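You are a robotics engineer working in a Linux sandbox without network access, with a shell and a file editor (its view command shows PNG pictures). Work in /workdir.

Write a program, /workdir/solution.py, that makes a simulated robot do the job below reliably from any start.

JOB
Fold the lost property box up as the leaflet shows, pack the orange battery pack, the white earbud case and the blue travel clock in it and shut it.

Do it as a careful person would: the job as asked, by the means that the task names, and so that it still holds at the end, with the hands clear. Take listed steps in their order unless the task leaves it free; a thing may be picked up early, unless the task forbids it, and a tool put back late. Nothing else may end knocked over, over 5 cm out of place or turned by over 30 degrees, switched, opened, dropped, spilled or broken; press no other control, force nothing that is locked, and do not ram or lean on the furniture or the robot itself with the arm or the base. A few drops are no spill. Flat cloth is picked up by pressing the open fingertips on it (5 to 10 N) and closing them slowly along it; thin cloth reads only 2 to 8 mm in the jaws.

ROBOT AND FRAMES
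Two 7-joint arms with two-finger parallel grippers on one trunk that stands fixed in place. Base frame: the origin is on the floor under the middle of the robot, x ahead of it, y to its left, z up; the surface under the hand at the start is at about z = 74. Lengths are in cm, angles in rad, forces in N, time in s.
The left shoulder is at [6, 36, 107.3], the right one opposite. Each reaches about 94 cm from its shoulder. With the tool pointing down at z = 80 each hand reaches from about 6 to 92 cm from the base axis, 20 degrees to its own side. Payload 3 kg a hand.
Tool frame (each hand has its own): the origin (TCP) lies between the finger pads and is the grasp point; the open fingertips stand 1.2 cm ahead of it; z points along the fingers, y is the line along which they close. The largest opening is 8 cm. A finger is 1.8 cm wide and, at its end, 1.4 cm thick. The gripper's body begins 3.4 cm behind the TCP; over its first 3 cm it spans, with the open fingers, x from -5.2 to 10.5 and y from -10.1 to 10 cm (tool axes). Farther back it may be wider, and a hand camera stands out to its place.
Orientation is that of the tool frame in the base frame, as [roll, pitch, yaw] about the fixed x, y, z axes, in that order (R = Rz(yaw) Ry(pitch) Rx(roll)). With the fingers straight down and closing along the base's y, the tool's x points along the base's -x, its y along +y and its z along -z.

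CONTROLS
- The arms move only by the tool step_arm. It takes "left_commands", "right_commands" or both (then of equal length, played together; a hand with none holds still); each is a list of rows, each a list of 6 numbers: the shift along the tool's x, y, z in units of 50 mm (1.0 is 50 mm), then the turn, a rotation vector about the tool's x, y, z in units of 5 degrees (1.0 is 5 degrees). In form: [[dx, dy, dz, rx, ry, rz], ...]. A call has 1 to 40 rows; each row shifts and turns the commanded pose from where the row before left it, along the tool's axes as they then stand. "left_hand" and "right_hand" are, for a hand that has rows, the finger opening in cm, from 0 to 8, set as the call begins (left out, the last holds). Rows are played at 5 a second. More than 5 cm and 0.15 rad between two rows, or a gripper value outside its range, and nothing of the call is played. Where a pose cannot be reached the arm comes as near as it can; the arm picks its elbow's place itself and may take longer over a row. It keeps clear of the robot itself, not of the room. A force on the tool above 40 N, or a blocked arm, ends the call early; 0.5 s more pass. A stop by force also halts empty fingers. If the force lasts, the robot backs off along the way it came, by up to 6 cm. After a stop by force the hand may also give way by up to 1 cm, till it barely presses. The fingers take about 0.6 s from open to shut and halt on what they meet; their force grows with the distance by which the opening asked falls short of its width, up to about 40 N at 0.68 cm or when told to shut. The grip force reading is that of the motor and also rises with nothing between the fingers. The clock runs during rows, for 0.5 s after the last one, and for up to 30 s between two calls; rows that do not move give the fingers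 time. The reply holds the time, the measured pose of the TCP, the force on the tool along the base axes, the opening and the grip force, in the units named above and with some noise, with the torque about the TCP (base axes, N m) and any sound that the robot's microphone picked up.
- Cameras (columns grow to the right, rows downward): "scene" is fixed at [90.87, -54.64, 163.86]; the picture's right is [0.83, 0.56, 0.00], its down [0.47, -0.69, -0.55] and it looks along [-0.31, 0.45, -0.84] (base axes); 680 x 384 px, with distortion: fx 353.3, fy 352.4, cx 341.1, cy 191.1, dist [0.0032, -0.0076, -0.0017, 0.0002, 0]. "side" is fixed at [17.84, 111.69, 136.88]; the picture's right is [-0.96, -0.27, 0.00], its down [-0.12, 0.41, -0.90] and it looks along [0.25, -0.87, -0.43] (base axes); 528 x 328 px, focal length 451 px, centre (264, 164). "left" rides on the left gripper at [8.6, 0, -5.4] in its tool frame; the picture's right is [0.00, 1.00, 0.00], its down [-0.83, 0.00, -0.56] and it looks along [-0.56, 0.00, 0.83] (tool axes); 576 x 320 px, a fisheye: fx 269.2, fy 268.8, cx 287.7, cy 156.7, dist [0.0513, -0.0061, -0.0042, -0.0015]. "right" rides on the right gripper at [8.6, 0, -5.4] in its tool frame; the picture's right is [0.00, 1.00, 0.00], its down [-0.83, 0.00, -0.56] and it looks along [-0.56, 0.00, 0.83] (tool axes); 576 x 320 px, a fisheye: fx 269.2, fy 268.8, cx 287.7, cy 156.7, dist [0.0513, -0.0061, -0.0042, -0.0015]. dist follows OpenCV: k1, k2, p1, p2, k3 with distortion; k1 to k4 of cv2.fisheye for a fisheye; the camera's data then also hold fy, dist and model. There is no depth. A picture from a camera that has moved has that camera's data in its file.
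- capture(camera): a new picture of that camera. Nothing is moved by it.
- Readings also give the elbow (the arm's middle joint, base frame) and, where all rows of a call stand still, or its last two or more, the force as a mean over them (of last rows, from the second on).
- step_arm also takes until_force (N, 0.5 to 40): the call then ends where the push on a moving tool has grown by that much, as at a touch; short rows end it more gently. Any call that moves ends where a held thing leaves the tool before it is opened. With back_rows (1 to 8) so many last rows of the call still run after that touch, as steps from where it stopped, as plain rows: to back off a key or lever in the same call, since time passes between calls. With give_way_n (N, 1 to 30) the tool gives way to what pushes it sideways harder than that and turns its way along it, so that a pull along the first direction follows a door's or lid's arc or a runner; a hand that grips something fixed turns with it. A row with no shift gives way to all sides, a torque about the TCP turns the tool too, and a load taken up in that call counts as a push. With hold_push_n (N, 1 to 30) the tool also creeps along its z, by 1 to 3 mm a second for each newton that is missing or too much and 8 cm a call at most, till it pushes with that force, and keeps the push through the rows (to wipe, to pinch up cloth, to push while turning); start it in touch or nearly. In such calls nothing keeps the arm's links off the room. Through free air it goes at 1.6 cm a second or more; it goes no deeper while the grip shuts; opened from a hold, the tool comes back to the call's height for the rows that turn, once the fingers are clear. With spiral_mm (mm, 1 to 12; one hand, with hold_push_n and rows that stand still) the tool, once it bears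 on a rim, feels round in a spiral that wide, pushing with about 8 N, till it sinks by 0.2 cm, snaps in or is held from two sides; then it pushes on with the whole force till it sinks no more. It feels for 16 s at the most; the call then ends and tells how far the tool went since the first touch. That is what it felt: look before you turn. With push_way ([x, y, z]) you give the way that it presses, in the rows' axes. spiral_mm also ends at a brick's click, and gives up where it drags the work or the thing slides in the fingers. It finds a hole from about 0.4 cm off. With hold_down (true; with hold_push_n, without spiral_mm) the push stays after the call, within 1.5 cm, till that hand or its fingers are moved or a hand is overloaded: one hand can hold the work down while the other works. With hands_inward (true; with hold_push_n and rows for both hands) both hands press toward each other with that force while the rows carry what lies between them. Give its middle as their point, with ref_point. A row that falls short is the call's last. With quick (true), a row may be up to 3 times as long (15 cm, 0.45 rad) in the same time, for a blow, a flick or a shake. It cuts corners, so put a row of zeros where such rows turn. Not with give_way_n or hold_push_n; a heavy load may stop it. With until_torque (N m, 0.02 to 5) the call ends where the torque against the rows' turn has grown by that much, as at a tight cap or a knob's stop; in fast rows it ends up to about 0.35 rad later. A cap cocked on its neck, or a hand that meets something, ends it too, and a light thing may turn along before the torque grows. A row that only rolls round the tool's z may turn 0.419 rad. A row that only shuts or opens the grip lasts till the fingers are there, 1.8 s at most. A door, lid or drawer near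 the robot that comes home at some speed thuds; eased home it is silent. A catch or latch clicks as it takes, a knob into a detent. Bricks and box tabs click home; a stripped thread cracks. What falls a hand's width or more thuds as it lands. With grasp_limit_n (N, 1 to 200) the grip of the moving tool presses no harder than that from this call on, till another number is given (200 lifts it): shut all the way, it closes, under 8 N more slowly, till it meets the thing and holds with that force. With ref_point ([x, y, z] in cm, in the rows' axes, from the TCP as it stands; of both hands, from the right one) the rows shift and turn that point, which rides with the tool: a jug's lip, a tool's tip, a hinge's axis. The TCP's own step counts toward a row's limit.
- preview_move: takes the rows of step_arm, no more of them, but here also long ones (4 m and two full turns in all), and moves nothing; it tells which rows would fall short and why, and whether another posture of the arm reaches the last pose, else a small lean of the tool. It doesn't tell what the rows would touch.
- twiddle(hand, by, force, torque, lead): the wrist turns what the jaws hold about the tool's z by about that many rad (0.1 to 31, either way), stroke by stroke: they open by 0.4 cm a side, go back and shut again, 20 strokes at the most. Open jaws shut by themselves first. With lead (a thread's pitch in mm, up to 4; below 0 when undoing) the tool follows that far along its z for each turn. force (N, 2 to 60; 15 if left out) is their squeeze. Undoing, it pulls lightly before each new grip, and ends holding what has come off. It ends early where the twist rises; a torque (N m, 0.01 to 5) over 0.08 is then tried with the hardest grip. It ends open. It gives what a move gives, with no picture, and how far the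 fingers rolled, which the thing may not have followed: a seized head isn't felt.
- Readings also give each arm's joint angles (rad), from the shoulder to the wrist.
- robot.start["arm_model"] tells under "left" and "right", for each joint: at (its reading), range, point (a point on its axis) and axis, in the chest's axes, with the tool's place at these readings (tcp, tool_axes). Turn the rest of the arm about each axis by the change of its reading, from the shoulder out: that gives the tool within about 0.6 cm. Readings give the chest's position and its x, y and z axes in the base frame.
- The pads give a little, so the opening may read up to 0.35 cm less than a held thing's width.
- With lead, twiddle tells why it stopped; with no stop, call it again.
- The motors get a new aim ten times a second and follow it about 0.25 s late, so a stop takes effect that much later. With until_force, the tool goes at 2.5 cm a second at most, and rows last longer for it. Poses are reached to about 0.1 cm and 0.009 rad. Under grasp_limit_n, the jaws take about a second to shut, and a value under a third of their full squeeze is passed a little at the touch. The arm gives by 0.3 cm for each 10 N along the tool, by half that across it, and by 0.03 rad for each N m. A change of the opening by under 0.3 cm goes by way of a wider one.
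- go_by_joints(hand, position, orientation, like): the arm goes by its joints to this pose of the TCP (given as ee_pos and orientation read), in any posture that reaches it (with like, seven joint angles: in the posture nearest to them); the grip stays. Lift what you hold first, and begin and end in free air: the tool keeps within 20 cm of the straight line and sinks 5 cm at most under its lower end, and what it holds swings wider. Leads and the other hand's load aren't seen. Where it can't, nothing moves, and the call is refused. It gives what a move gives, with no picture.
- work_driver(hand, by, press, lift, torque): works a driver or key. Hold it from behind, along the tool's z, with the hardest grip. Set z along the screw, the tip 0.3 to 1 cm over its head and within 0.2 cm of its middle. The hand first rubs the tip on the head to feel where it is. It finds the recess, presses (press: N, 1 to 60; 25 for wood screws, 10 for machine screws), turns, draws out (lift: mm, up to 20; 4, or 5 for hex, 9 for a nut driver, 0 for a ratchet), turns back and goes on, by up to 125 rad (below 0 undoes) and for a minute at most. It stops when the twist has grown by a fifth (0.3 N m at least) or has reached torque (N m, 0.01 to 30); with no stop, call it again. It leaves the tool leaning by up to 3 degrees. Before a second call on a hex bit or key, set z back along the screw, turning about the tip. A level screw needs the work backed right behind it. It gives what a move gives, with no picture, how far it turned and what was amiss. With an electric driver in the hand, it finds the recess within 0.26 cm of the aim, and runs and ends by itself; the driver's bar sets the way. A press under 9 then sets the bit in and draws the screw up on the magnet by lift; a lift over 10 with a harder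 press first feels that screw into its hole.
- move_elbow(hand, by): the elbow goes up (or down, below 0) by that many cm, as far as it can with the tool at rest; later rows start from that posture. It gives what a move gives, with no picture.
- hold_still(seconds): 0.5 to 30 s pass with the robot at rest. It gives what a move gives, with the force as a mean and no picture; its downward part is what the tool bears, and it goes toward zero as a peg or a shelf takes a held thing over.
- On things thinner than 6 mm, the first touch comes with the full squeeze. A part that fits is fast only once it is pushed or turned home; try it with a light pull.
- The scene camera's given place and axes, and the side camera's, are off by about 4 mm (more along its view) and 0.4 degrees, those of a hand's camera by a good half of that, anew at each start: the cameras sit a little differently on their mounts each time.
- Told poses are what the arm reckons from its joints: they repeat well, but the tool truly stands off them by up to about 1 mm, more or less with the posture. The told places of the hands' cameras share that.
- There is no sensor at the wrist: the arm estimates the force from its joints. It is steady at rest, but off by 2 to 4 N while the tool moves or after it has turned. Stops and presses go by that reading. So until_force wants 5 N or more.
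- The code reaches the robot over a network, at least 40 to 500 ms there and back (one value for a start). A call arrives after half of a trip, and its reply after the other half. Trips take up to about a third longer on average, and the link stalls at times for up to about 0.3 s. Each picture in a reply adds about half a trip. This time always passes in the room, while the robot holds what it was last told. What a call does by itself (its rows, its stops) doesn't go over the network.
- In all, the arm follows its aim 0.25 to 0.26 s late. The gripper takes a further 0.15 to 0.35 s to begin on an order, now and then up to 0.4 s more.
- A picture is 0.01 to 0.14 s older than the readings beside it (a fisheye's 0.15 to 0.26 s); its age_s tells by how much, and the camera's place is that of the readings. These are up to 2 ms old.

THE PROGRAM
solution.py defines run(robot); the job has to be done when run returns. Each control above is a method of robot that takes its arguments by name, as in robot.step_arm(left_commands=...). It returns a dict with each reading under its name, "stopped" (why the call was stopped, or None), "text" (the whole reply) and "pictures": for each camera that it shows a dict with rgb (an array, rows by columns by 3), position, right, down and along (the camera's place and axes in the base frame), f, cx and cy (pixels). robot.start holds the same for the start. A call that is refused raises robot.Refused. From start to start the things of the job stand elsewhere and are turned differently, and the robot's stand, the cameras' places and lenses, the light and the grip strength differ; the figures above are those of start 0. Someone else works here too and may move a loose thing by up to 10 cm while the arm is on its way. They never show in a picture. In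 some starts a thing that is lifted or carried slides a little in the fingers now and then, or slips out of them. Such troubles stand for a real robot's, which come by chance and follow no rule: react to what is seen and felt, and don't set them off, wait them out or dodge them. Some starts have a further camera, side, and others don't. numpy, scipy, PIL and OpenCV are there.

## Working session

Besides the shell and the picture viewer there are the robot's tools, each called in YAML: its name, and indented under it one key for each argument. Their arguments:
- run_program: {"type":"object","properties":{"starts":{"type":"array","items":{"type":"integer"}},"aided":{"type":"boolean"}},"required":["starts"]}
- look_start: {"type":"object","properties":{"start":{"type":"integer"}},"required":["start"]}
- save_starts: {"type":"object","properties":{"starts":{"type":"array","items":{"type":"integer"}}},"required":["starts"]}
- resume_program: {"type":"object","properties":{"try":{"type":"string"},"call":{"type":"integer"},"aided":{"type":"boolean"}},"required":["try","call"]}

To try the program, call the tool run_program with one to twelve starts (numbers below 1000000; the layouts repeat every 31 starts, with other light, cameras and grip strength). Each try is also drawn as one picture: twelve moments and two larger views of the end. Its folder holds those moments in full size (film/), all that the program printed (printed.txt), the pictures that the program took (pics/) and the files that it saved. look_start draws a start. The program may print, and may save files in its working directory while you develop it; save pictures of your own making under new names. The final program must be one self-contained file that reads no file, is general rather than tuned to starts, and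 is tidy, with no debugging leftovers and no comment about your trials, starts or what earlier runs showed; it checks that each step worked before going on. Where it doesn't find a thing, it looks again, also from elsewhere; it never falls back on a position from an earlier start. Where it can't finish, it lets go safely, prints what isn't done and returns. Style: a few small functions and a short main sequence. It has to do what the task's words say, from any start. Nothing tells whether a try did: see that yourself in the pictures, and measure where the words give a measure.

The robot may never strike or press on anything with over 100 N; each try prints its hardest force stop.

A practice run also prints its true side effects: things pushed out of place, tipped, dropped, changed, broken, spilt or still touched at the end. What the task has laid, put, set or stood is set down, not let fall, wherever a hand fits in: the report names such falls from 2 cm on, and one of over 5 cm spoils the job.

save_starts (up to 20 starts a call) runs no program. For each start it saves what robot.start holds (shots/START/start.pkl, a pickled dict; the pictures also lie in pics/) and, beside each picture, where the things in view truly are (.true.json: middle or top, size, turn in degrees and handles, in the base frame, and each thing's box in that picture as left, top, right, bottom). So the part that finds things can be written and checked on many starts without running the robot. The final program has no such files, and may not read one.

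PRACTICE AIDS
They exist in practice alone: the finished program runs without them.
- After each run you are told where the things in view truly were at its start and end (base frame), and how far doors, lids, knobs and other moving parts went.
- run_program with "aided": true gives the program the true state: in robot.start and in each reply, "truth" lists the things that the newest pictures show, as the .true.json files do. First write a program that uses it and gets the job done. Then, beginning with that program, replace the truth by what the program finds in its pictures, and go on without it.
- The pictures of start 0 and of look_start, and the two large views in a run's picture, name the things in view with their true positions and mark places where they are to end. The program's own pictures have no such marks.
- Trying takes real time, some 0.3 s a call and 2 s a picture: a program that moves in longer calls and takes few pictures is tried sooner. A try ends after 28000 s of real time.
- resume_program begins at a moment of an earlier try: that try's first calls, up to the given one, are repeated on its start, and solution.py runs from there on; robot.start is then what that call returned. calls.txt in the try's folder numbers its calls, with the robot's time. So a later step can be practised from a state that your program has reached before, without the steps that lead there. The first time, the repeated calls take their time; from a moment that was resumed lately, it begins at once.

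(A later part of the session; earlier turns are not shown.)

run_program:
  starts: [3,4,26,25]
  aided: true

```text
start 3: the program ran to its end; ended at 1054 s after 494 calls; force stops 1, the hardest at 40 N; side effects: none; picture: runs/039_start3/film.png
truly, at the start (base frame, cm): lost property box middle [58.8, 19.8, 74.1], turned -174.0 degrees; orange battery pack middle [68.2, -28.0, 75.0], turned 176.0 degrees; lost property box inside top [58.8, 19.7, 74.2], turned -174.0 degrees; white earbud case middle [47.7, -23.9, 75.1], turned 12.0 degrees; blue travel clock middle [64.1, 47.9, 74.9], turned -63.0 degrees; lost property box right front ear middle [45.5, 29.6, 74.1], turned to -0.0 degrees (shut 90.0, open 0.0); lost property box right side middle [46.7, 18.5, 74.1], turned to 0.0 degrees (shut 90.0, open 0.0); lost property box front wall middle [57.6, 30.9, 74.1], turned to -0.0 degrees (shut 90.0, open 0.0); lost property box wall top middle [57.3, 33.7, 74.1], turned to -0.0 degrees (shut 90.0, open 0.0); lost property box lid flap middle [62.4, -12.0, 74.1], turned to 0.0 degrees (shut 90.0, open 0.0); lost property box inner wall middle [57.0, 36.4, 74.1], turned to -0.0 degrees (shut 90.0, open 0.0); lost property box lid middle [61.2, -1.8, 74.1], turned to 0.0 degrees (shut 90.0, open 0.0); lost property box right lid wing middle [50.0, -3.4, 74.1], turned to 0.0 degrees (shut 90.0, open 0.0); lost property box right back ear middle [47.9, 7.6, 74.1], turned to 0.0 degrees (shut 90.0, open 0.0); lost property box left lid wing middle [72.5, -0.9, 74.1], turned to 0.0 degrees (shut 90.0, open 0.0); lost property box back wall middle [60.0, 8.8, 74.1], turned to -0.0 degrees (shut 90.0, open 0.0)
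truly, at the end (base frame, cm): lost property box middle [49.1, 16.9, 74.1], turned -179.0 degrees; orange battery pack middle [49.2, 13.3, 75.2], turned 178.0 degrees; lost property box inside top [49.1, 16.8, 74.2], turned -179.0 degrees; white earbud case middle [53.4, 18.8, 75.3], turned 2.0 degrees; blue travel clock middle [44.9, 18.6, 75.1], turned -88.0 degrees; lost property box wall top middle [48.9, 25.1, 79.3], turned to 87.7 degrees (shut 90.0, open 0.0); lost property box back wall middle [49.3, 8.3, 76.7], turned to 87.8 degrees (shut 90.0, open 0.0); lost property box front wall middle [48.9, 25.4, 76.7], turned to 89.5 degrees (shut 90.0, open 0.0); lost property box inner wall middle [48.9, 24.8, 76.8], turned to 91.5 degrees (shut 90.0, open 0.0); lost property box lid flap middle [48.9, 24.5, 76.9], turned to 86.9 degrees (shut 90.0, open 0.0); lost property box left front ear middle [55.5, 25.3, 76.7], turned to 89.6 degrees (shut 90.0, open 0.0); lost property box left back ear middle [56.1, 8.8, 76.7], turned to 89.5 degrees (shut 90.0, open 0.0); lost property box right front ear middle [42.2, 24.9, 76.7], turned to 89.6 degrees (shut 90.0, open 0.0); lost property box right back ear middle [42.4, 8.5, 76.7], turned to 89.6 degrees (shut 90.0, open 0.0); lost property box lid middle [49.1, 16.3, 79.2], turned to 93.0 degrees (shut 90.0, open 0.0); lost property box left lid wing middle [58.2, 16.9, 77.1], turned to 92.8 degrees (shut 90.0, open 0.0)
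truly, parts that move: lost property box right front ear turns from 90 (shut) to 0 (open) degrees: -0 at the start, -45 to 141 on the way, 89.6 at the end; lost property box right side turns from 90 (shut) to 0 (open) degrees: 0 at the start, 0 to 154.9 on the way, 89.3 at the end; lost property box front wall turns from 90 (shut) to 0 (open) degrees: -0 at the start, -0 to 90.6 on the way, 89.5 at the end; lost property box wall top turns from 90 (shut) to 0 (open) degrees: -0 at the start, -0 to 100.1 on the way, 87.7 at the end; lost property box lid flap turns from 90 (shut) to 0 (open) degrees: 0 at the start, -0.6 to 119.7 on the way, 86.9 at the end; lost property box inner wall turns from 90 (shut) to 0 (open) degrees: -0 at the start, -0 to 101.8 on the way, 91.5 at the end; lost property box lid turns from 90 (shut) to 0 (open) degrees: 0 at the start, -0.6 to 93 on the way, 93 at the end; lost property box right lid wing turns from 90 (shut) to 0 (open) degrees: 0 at the start, 0 to 157.2 on the way, 90.7 at the end
  !![35] bring_blank/drag: stopped in row 33 (left hand): the force on the tool passed its limit at 40 N (the readings are from after the stop); the commanded pose is now the me
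slide the blank to the edge: stopped in row 33 (left hand): the force on the tool passed its limit at 40 N (the readings are from after the stop); the commanded pose is now the measured one
The box is folded, packed and shut.

start 4: the program ran to its end; ended at 893 s after 422 calls; force stops 1, the hardest at 42 N; side effects: none; picture: runs/039_start4/film.png
truly, at the start (base frame, cm): lost property box middle [65.6, -3.8, 74.1], turned -171.0 degrees; orange battery pack middle [78.1, -29.5, 75.2], turned 101.0 degrees; lost property box inside top [65.7, -3.9, 74.2], turned -171.0 degrees; white earbud case middle [55.1, -33.8, 75.2], turned -54.0 degrees; blue travel clock middle [61.8, 34.0, 74.9], turned -132.0 degrees; lost property box right lid wing middle [57.9, -27.4, 74.1], turned to -0.0 degrees (shut 90.0, open 0.0); lost property box lid flap middle [70.7, -35.5, 74.1], turned to 0.0 degrees (shut 90.0, open 0.0); lost property box lid middle [69.0, -25.3, 74.1], turned to -0.0 degrees (shut 90.0, open 0.0); lost property box right back ear middle [55.3, -16.5, 74.1], turned to 0.0 degrees (shut 90.0, open 0.0); lost property box right front ear middle [51.9, 5.3, 74.1], turned to -0.0 degrees (shut 90.0, open 0.0); lost property box inner wall middle [63.0, 12.7, 74.1], turned to -0.0 degrees (shut 90.0, open 0.0); lost property box back wall middle [67.4, -14.7, 74.1], turned to -0.0 degrees (shut 90.0, open 0.0); lost property box wall top middle [63.5, 10.0, 74.1], turned to -0.0 degrees (shut 90.0, open 0.0); lost property box front wall middle [63.9, 7.2, 74.1], turned to -0.0 degrees (shut 90.0, open 0.0); lost property box left lid wing middle [80.3, -23.9, 74.1], turned to 0.0 degrees (shut 90.0, open 0.0); lost property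 box right side middle [53.6, -5.7, 74.1], turned to -0.0 degrees (shut 90.0, open 0.0)
truly, at the end (base frame, cm): lost property box middle [54.8, 17.7, 74.1], turned 180.0 degrees; orange battery pack middle [76.3, -43.4, 75.0], turned -179.0 degrees; lost property box inside top [54.8, 17.5, 74.2], turned 180.0 degrees; white earbud case middle [51.3, -45.5, 75.1], turned 1.0 degrees; blue travel clock middle [52.7, 40.3, 74.9], turned -90.0 degrees; lost property box wall top middle [54.8, 25.9, 79.3], turned to 83.8 degrees (shut 90.0, open 0.0); lost property box inner wall middle [54.8, 25.6, 76.8], turned to 95.4 degrees (shut 90.0, open 0.0); lost property box front wall middle [54.8, 26.1, 76.7], turned to 89.5 degrees (shut 90.0, open 0.0); lost property box left front ear middle [61.5, 25.9, 76.7], turned to 89.6 degrees (shut 90.0, open 0.0); lost property box lid flap middle [54.6, -13.0, 76.2], turned to 68.6 degrees (shut 90.0, open 0.0); lost property box left side middle [64.4, 17.6, 76.7], turned to 89.7 degrees (shut 90.0, open 0.0); lost property box right front ear middle [48.1, 25.9, 76.7], turned to 89.6 degrees (shut 90.0, open 0.0); lost property box right side middle [45.1, 17.7, 76.7], turned to 89.1 degrees (shut 90.0, open 0.0); lost property box lid middle [54.7, -4.1, 74.1], turned to -0.0 degrees (shut 90.0, open 0.0); lost property box left back ear middle [61.6, 9.4, 76.7], turned to 90.4 degrees (shut 90.0, open 0.0); lost property box left lid wing middle [66.0, -4.5, 74.4], turned to 9.1 degrees (shut 90.0, open 0.0)
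truly, parts that move: lost property box right lid wing turns from 90 (shut) to 0 (open) degrees: -0 at the start, -0 to 0.1 on the way, 0.1 at the end; lost property box lid flap turns from 90 (shut) to 0 (open) degrees: 0 at the start, -0.7 to 119.6 on the way, 68.6 at the end; lost property box lid turns from 90 (shut) to 0 (open) degrees: -0 at the start, -1.3 to 14.8 on the way, -0 at the end; lost property box right back ear turns from 90 (shut) to 0 (open) degrees: 0 at the start, -27.7 to 158.7 on the way, 90.3 at the end; lost property box right front ear turns from 90 (shut) to 0 (open) degrees: -0 at the start, -27.7 to 139.4 on the way, 89.6 at the end; lost property box inner wall turns from 90 (shut) to 0 (open) degrees: -0 at the start, -0 to 106.5 on the way, 95.4 at the end; lost property box back wall turns from 90 (shut) to 0 (open) degrees: -0 at the start, -0.3 to 79.5 on the way, 0.1 at the end; lost property box wall top turns from 90 (shut) to 0 (open) degrees: -0 at the start, -0 to 99.3 on the way, 83.8 at the end
moving the white earbud case aside: the white earbud case is not gripped across its width
  !![293] fold_front/act/press_tabs_home: heard: click, click | stopped in row 18 (left hand): the force on the tool passed its limit at 42 N (the readings are from after the stop); the comman
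roll the front wall over: stopped in row 18 (left hand): the force on the tool passed its limit at 42 N (the readings are from after the stop); the commanded pose is now the measured one
Stopped: could not lift the far wing. Not done: the wings, packing, shutting the lid.

start 26: the program ran to its end; ended at 1095 s after 502 calls; force stops 0; side effects: none; picture: runs/039_start26/film.png
truly, at the start (base frame, cm): lost property box middle [65.4, -13.2, 74.1], turned 22.0 degrees; orange battery pack middle [85.8, -37.2, 75.0], turned -130.0 degrees; lost property box inside top [65.4, -13.1, 74.2], turned 22.0 degrees; white earbud case middle [81.7, -48.7, 75.1], turned -31.0 degrees; blue travel clock middle [51.5, 25.2, 74.9], turned 57.0 degrees; lost property box left front ear middle [58.4, -28.2, 74.1], turned to -0.0 degrees (shut 90.0, open 0.0); lost property box inner wall middle [71.8, -28.7, 74.1], turned to -0.0 degrees (shut 90.0, open 0.0); lost property box wall top middle [70.7, -26.1, 74.1], turned to -0.0 degrees (shut 90.0, open 0.0); lost property box front wall middle [69.6, -23.5, 74.1], turned to -0.0 degrees (shut 90.0, open 0.0); lost property box left lid wing middle [46.5, 2.9, 74.1], turned to 0.0 degrees (shut 90.0, open 0.0); lost property box left side middle [54.1, -17.9, 74.1], turned to 0.0 degrees (shut 90.0, open 0.0); lost property box left back ear middle [50.0, -7.7, 74.1], turned to 0.0 degrees (shut 90.0, open 0.0); lost property box lid middle [57.1, 6.9, 74.1], turned to 0.0 degrees (shut 90.0, open 0.0); lost property box lid flap middle [53.2, 16.4, 74.1], turned to 0.0 degrees (shut 90.0, open 0.0); lost property box back wall middle [61.2, -3.0, 74.1], turned to -0.0 degrees (shut 90.0, open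 0.0); lost property box right front ear middle [80.9, -18.9, 74.1], turned to -0.0 degrees (shut 90.0, open 0.0)
truly, at the end (base frame, cm): lost property box middle [59.1, -16.9, 74.1], turned -1.0 degrees; orange battery pack middle [58.9, -13.2, 75.2], turned 180.0 degrees; lost property box inside top [59.1, -16.7, 74.2], turned -1.0 degrees; white earbud case middle [63.2, -18.6, 75.3], turned 0.0 degrees; blue travel clock middle [54.8, -18.7, 75.1], turned 89.0 degrees; lost property box wall top middle [59.0, -25.1, 79.3], turned to 85.7 degrees (shut 90.0, open 0.0); lost property box front wall middle [59.0, -25.3, 76.7], turned to 89.5 degrees (shut 90.0, open 0.0); lost property box lid flap middle [59.1, -24.5, 77.0], turned to 87.4 degrees (shut 90.0, open 0.0); lost property box back wall middle [59.2, -8.3, 76.7], turned to 87.7 degrees (shut 90.0, open 0.0); lost property box inner wall middle [59.0, -24.8, 76.8], turned to 93.5 degrees (shut 90.0, open 0.0); lost property box right front ear middle [65.7, -25.2, 76.7], turned to 89.6 degrees (shut 90.0, open 0.0); lost property box right back ear middle [66.0, -8.7, 76.7], turned to 89.5 degrees (shut 90.0, open 0.0); lost property box left front ear middle [52.3, -25.0, 76.7], turned to 89.6 degrees (shut 90.0, open 0.0); lost property box left back ear middle [52.3, -8.6, 76.7], turned to 89.6 degrees (shut 90.0, open 0.0); lost property box lid middle [59.1, -16.3, 79.3], turned to 92.5 degrees (shut 90.0, open 0.0); lost property box right lid wing middle [68.2, -16.8, 77.2], turned to 94.3 degrees (shut 90.0, open 0.0)
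truly, parts that move: lost property box left front ear turns from 90 (shut) to 0 (open) degrees: -0 at the start, -39.9 to 141.4 on the way, 89.6 at the end; lost property box inner wall turns from 90 (shut) to 0 (open) degrees: -0 at the start, -0 to 103.7 on the way, 93.5 at the end; lost property box wall top turns from 90 (shut) to 0 (open) degrees: -0 at the start, -0 to 99.5 on the way, 85.7 at the end; lost property box front wall turns from 90 (shut) to 0 (open) degrees: -0 at the start, -0 to 90.6 on the way, 89.5 at the end; lost property box left lid wing turns from 90 (shut) to 0 (open) degrees: 0 at the start, 0 to 156.5 on the way, 88 at the end; lost property box left side turns from 90 (shut) to 0 (open) degrees: 0 at the start, 0 to 153.7 on the way, 89.3 at the end; lost property box left back ear turns from 90 (shut) to 0 (open) degrees: 0 at the start, -43.5 to 158.9 on the way, 89.6 at the end; lost property box lid turns from 90 (shut) to 0 (open) degrees: 0 at the start, -0.5 to 92.5 on the way, 92.5 at the end
pack the white earbud case: stopped in row 23 (right hand): the held thing left the tool; the commanded pose is now the measured one
The box is folded, packed and shut.

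start 25: the program ran to its end; ended at 1014 s after 478 calls; force stops 0; side effects: none; picture: runs/039_start25/film.png
truly, at the start (base frame, cm): lost property box middle [65.1, 13.5, 74.1], turned 180.0 degrees; orange battery pack middle [87.8, -26.9, 75.0], turned 22.0 degrees; lost property box inside top [65.1, 13.4, 74.2], turned 180.0 degrees; white earbud case middle [63.2, -30.0, 75.1], turned -163.0 degrees; blue travel clock middle [57.9, 42.8, 74.9], turned -101.0 degrees; lost property box right front ear middle [53.0, 24.7, 74.1], turned to -0.0 degrees (shut 90.0, open 0.0); lost property box right side middle [52.9, 13.6, 74.1], turned to 0.0 degrees (shut 90.0, open 0.0); lost property box front wall middle [65.2, 24.6, 74.1], turned to -0.0 degrees (shut 90.0, open 0.0); lost property box wall top middle [65.2, 27.4, 74.1], turned to -0.0 degrees (shut 90.0, open 0.0); lost property box right back ear middle [52.9, 2.6, 74.1], turned to 0.0 degrees (shut 90.0, open 0.0); lost property box inner wall middle [65.2, 30.2, 74.1], turned to -0.0 degrees (shut 90.0, open 0.0); lost property box lid flap middle [65.0, -18.5, 74.1], turned to 0.0 degrees (shut 90.0, open 0.0); lost property box back wall middle [65.1, 2.5, 74.1], turned to -0.0 degrees (shut 90.0, open 0.0); lost property box lid middle [65.1, -8.2, 74.1], turned to 0.0 degrees (shut 90.0, open 0.0); lost property box right lid wing middle [53.8, -8.6, 74.1], turned to 0.0 degrees (shut 90.0, open 0.0); lost property box left front ear middle [77.3, 24.6, 74.1], turned to -0.0 degrees (shut 90.0, open 0.0)
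truly, at the end (base frame, cm): lost property box middle [63.7, 16.9, 74.1], turned -179.0 degrees; orange battery pack middle [63.9, 13.7, 75.2], turned 1.0 degrees; lost property box inside top [63.7, 16.8, 74.2], turned -179.0 degrees; white earbud case middle [67.9, 19.2, 75.3], turned -179.0 degrees; blue travel clock middle [59.7, 19.0, 75.1], turned -89.0 degrees; lost property box wall top middle [63.6, 25.1, 79.3], turned to 84.6 degrees (shut 90.0, open 0.0); lost property box front wall middle [63.6, 25.4, 76.7], turned to 89.5 degrees (shut 90.0, open 0.0); lost property box lid flap middle [63.6, 24.5, 77.1], turned to 87.5 degrees (shut 90.0, open 0.0); lost property box back wall middle [63.8, 8.3, 76.7], turned to 87.7 degrees (shut 90.0, open 0.0); lost property box inner wall middle [63.6, 24.9, 76.8], turned to 94.6 degrees (shut 90.0, open 0.0); lost property box left front ear middle [70.3, 25.2, 76.7], turned to 89.6 degrees (shut 90.0, open 0.0); lost property box left back ear middle [70.6, 8.7, 76.7], turned to 89.5 degrees (shut 90.0, open 0.0); lost property box right front ear middle [56.9, 25.1, 76.7], turned to 89.6 degrees (shut 90.0, open 0.0); lost property box right back ear middle [56.9, 8.6, 76.7], turned to 89.6 degrees (shut 90.0, open 0.0); lost property box lid middle [63.7, 16.3, 79.3], turned to 92.4 degrees (shut 90.0, open 0.0); lost property box left lid wing middle [72.8, 16.8, 77.2], turned to 94.5 degrees (shut 90.0, open 0.0)
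truly, parts that move: lost property box right front ear turns from 90 (shut) to 0 (open) degrees: -0 at the start, -35.4 to 141.5 on the way, 89.6 at the end; lost property box right side turns from 90 (shut) to 0 (open) degrees: 0 at the start, 0 to 152.5 on the way, 89.2 at the end; lost property box front wall turns from 90 (shut) to 0 (open) degrees: -0 at the start, -0 to 90.6 on the way, 89.5 at the end; lost property box wall top turns from 90 (shut) to 0 (open) degrees: -0 at the start, -0 to 99.3 on the way, 84.6 at the end; lost property box right back ear turns from 90 (shut) to 0 (open) degrees: 0 at the start, -38.2 to 158.6 on the way, 89.6 at the end; lost property box inner wall turns from 90 (shut) to 0 (open) degrees: -0 at the start, -0 to 105.9 on the way, 94.6 at the end; lost property box lid flap turns from 90 (shut) to 0 (open) degrees: 0 at the start, -0.9 to 119.6 on the way, 87.5 at the end; lost property box back wall turns from 90 (shut) to 0 (open) degrees: -0 at the start, -1.2 to 90.5 on the way, 87.7 at the end
The box is folded, packed and shut.
```

```bash
cd /workdir && ls && wc -l src/*.py dev/*.py
```

```text
__pycache__
dev
pics
runs
shots
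solution.py
src
start0
tmp
   119 src/a_head.py
   148 src/b_arms.py
   345 src/c_see.py
   342 src/d_steps.py
   394 src/e_main.py
    25 dev/cam.py
   118 dev/dry.py
    44 dev/dryrun.py
    17 dev/e1.py
    25 dev/e1_front.py
     8 dev/e1_lid.py
   105 dev/hook.py
    17 dev/lg.py
   102 dev/lib0.py
    13 dev/mk.py
    19 dev/mont.py
    21 dev/off.py
    22 dev/search.py
    16 dev/sh.py
     9 dev/srch.py
   208 dev/steps.py
   129 dev/steps_old.py
  2246 total
```

```bash
cd /workdir && cat src/a_head.py src/b_arms.py
```

```text
"""Folds the lost property box as its leaflet shows, packs the three things and shuts it.

Lengths are in cm and angles in degrees. Places on the box are (u, v, h): u across it, away from
the robot; v along it, from the lid toward the front wall; h above the table. The hand on the
side of the front wall is the box's front hand, the other one its back hand.
"""
import functools
import itertools
import math
import re

import cv2
import numpy as np
from scipy.optimize import least_squares
from scipy.spatial.transform import Rotation

X, Y, Z = np.eye(3)
HANDS = ('left', 'right')
SIDE = {'left': 1, 'right': -1}
TABLE = 74.0                    # height of the table top
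REACH = 78.0                    # level distance from the shoulder that an upright hand reaches well
TIP = (0, 0, 1.2)               # middle of the fingertips, in the tool frame
TOE = (-0.9, 0, 1.2)            # their edge on the side away from the camera
CAMERA = np.array([8.6, 0, -5.4])

HALF_U, HALF_V, WALL, LID, WING = 9.6, 8.45, 5.2, 16.2, 4.5
WING_U, WING_V = 9.2, -23.45
THINGS = {                      # length, width, height
    'orange battery pack': (8.2, 4.2, 2.0),
    'white earbud case': (5.8, 4.4, 2.2),
    'blue travel clock': (5.2, 5.2, 1.8),
}


class Trouble(Exception):
    """A move or a look did not go as planned; the step may be tried again."""


class Unfinished(Exception):
    """A step could not be done."""


# ---------------------------------------------------------------- geometry

def vec(*values):
    return np.array(values, float)


def unit(v):
    return v / np.linalg.norm(v)


def sin(angle):
    return math.sin(math.radians(angle))


def cos(angle):
    return math.cos(math.radians(angle))


def tan(angle):
    return math.tan(math.radians(angle))


def heading(v):
    return math.degrees(math.atan2(v[1], v[0]))


def wrap(angle, middle=0, period=360):
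    return (angle - middle + period / 2) % period + middle - period / 2


def spin(axis, angle):
    return Rotation.from_rotvec(unit(axis) * math.radians(angle)).as_matrix()


def turned(pose, point, axis, angle):
    R = spin(axis, angle)
    return point + R @ (pose[0] - point), R @ pose[1]


def shoulder(hand):
    return vec(6, 36 * SIDE[hand], TABLE)


class Frame:
    """Axes (u, v, h) on the table. They are mirrored where v points to the robot's right."""

    def __init__(self, origin, course):
        self.origin, self.course = vec(origin[0], origin[1], TABLE), course
        v = vec(cos(course), sin(course), 0)
        self.mirror = 1 if v[1] > 0 else -1
        self.axes = np.column_stack([np.cross(v, Z) * self.mirror, v, Z])
        self.front, self.back = HANDS[::self.mirror]

    def point(self, u, v, h=0):
        return self.origin + self.axes @ vec(u, v, h)

    def place(self, local):
        return self.origin + np.asarray(local) @ self.axes.T

    def toward(self, other, share):
        return Frame(self.origin + (other.origin - self.origin) * share,
                     self.course + wrap(other.course - self.course) * share)

    def near(self, other, distance, angle):
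        return (np.linalg.norm(self.origin - other.origin) < distance
                and abs(wrap(self.course - other.course)) < angle)

    def pose(self, u, v, h, cam=180, lu=0, lv=0, at=TIP):
        """The tool's point `at` on (u, v, h), its camera toward `cam`, leaning by lu and lv."""
        z = -unit(self.axes @ vec(tan(lu), tan(lv), 1))
        x = self.axes @ vec(cos(cam), sin(cam), 0)
        x = unit(x - z * (x @ z))
        R = np.column_stack([x, np.cross(z, x), z])
        return self.point(u, v, h) - R @ (vec(*at) * vec(1, self.mirror, 1)), R


BASE = Frame((0, 0), 90)


# ---------------------------------------------------------------- moving the arms

def split(hand, R):
    """An orientation as a lean and a heading within the range of that hand's wrist."""
    axis = np.cross(-Z, R[:, 2])
    lean = axis * math.acos(min(1.0, -R[2, 2])) / max(np.linalg.norm(axis), 1e-9)
    return lean, wrap(heading(Rotation.from_rotvec(-lean).apply(R[:, 0])), 180 - 45 * SIDE[hand])


def between(hand, a, b, share):
    (lean_a, head_a), (lean_b, head_b) = split(hand, a[1]), split(hand, b[1])
    lean = Rotation.from_rotvec(lean_a + (lean_b - lean_a) * share).as_matrix()
    return a[0] + (b[0] - a[0]) * share, lean @ spin(Z, head_a + (head_b - head_a) * share) @ np.diag([1., -1, -1])


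def rows_of(start, path):
    rows = []
    for (p, R), (q, S) in zip([start] + path, path):
        turn = Rotation.from_matrix(R.T @ S).as_rotvec(degrees=True)
        rows.append(np.r_[R.T @ (q - p) / 5, turn / 5].tolist())
    return rows


class Arms:
    """Plays paths of tool poses, each a (position, rotation) pair, and checks that they arrive."""

    def __init__(self, robot):
        self.robot, self.readings, self.clicks = robot, robot.start, 0
        self.aim, self.last_moved = {}, []
        self.settle(*HANDS)

    def settle(self, *hands):
        self.aim.update({hand: self.pose(hand) for hand in hands})

    def pose(self, hand):
        R = Rotation.from_euler('xyz', self.readings[hand + '_orientation']).as_matrix()
        return vec(*self.readings[hand + '_ee_pos']), R

    def width(self, hand):
        return self.readings[hand + '_gripper_width']

    def call(self, name, **arguments):
        try:
            reply = getattr(self.robot, name)(**arguments)
        except self.robot.Refused as refusal:
            raise Trouble(f'{name} was refused: {refusal}') from None
        if 'left_ee_pos' in reply:
            self.readings = reply
        self.clicks += sum(line.count('click') for line in reply['text'].splitlines() if 'heard' in line)
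        return reply

    def wait(self, seconds):
        self.call('hold_still', seconds=seconds)

    def way(self, hand, *poses, step=3.0, turn=7.0):
        """Rows from the present aim through the poses, slowing down before each."""
        a, path = self.aim[hand], []
        for b in poses:
            (lean_a, head_a), (lean_b, head_b) = split(hand, a[1]), split(hand, b[1])
            angle = math.hypot(math.degrees(np.linalg.norm(lean_b - lean_a)), head_b - head_a)
            length = np.linalg.norm(b[0] - a[0])
            n = max(1, math.ceil(length / step), math.ceil(angle / turn))
            marks = list(range(1, n)) + ([n - 0.4, n - 0.1] if length / n > 1.2 else []) + [n]
            path += [between(hand, a, b, mark / n) for mark in marks]
            a = b
        return path

    def play(self, paths, grip=None, pressing=False, holding=False, slack=0.9, **options):
        """With `pressing`, the hands keep their aim beyond the place where they stand.

        With `holding`, the path is given up when something leaves the fingers.
        Returns whether it ended at a touch that `until_force` asked for.
        """
        self.last_moved = list(paths)
        while any(paths.values()):
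            n = min(40, max(map(len, paths.values())))
            parts = {hand: (path + (path[-1:] or [self.aim[hand]]) * n)[:n] for hand, path in paths.items()}
            arguments = {hand + '_commands': rows_of(self.aim[hand], part) for hand, part in parts.items()}
            if grip is not None:
                arguments.update({hand + '_hand': float(min(grip, 8)) for hand in paths})
            stopped = self.call('step_arm', **arguments, **options)['stopped']
            if stopped and 'as much as was asked' in stopped:
                self.settle(*paths)
                return True
            if stopped and (holding or 'left the tool' not in stopped):
                self.settle(*HANDS)
                raise Trouble(stopped)
            if stopped:
                self.settle(*paths)
                row = min(n, int(re.search(r'row (\d+)', stopped)[1]))
                paths = {hand: self.way(hand, parts[hand][row - 1]) + path[row:] for hand, path in paths.items()}
                continue
            self.aim.update({hand: part[-1] for hand, part in parts.items()})
            miss, hand = max((np.linalg.norm(self.aim[hand][0] - self.pose(hand)[0]), hand) for hand in paths)
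            if miss > slack:
                self.settle(*HANDS)
                raise Trouble(f'the {hand} hand fell short by {miss:.1f} cm')
            paths = {hand: path[n:] for hand, path in paths.items()}
        if not pressing:
            self.settle(*paths)
        return False

    def go(self, hand, *poses, grip=None, step=3.0, turn=7.0, **options):
        return self.play({hand: self.way(hand, *poses, step=step, turn=turn)}, grip, **options)

    def both(self, poses, grip=None):
        self.play({hand: self.way(hand, *route) for hand, route in poses.items()}, grip)

    def grip(self, hand, opening, **options):
        self.play({hand: [self.aim[hand]] * 5}, opening, **options)
        return self.width(hand)

    def shifted(self, hand, by):
        return self.aim[hand][0] + by, self.aim[hand][1]

    def raised(self, hand, height=10):
        return self.shifted(hand, Z * max(0, TABLE + height - self.aim[hand][0][2]))

    def press(self, hand, force, rows=4, **options):
        down = self.aim[hand][1].T @ -Z
        self.play({hand: [self.aim[hand]] * rows}, slack=2.5, hold_push_n=force, push_way=down.tolist(), **options)

    def untwist(self, hand, most=0.6):
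        """Undoes the twist that the arm gathers as it works, with the hand in free air."""
        q = self.readings[hand + '_joint angles']
        if abs(q[2]) > most:
            place = self.raised(hand, 20)[0]
            self.call('go_by_joints', hand=hand, position=place.tolist(), orientation=list(self.readings[hand + '_orientation']),
                      like=[q[0] + q[2], abs(q[1]), 0, q[3], 0, abs(q[5]), q[6] + q[4]])
            self.settle(hand)

    def aside(self, *hands):
        """Raises the hands and takes them out to their own sides."""
        self.both({hand: [self.raised(hand, 15), BASE.pose(48, 44 * SIDE[hand], 24)] for hand in hands})

    def back_off(self):
        """Lets go of any card and draws both hands out along their fingers, the working one first."""
        for hand in sorted(HANDS, key=lambda hand: hand not in self.last_moved):
            for move in (lambda: self.grip(hand, max(2.5, self.width(hand) + 0.9), grasp_limit_n=200),
                         lambda: self.go(hand, self.shifted(hand, -self.aim[hand][1][:, 2] * 5), step=1, slack=3),
                         lambda: self.untwist(hand, 1.6),
                         lambda: self.go(hand, self.raised(hand, 15))):
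                try:
                    move()
                except Trouble as trouble:
                    print(f'while backing off: {trouble}')
```

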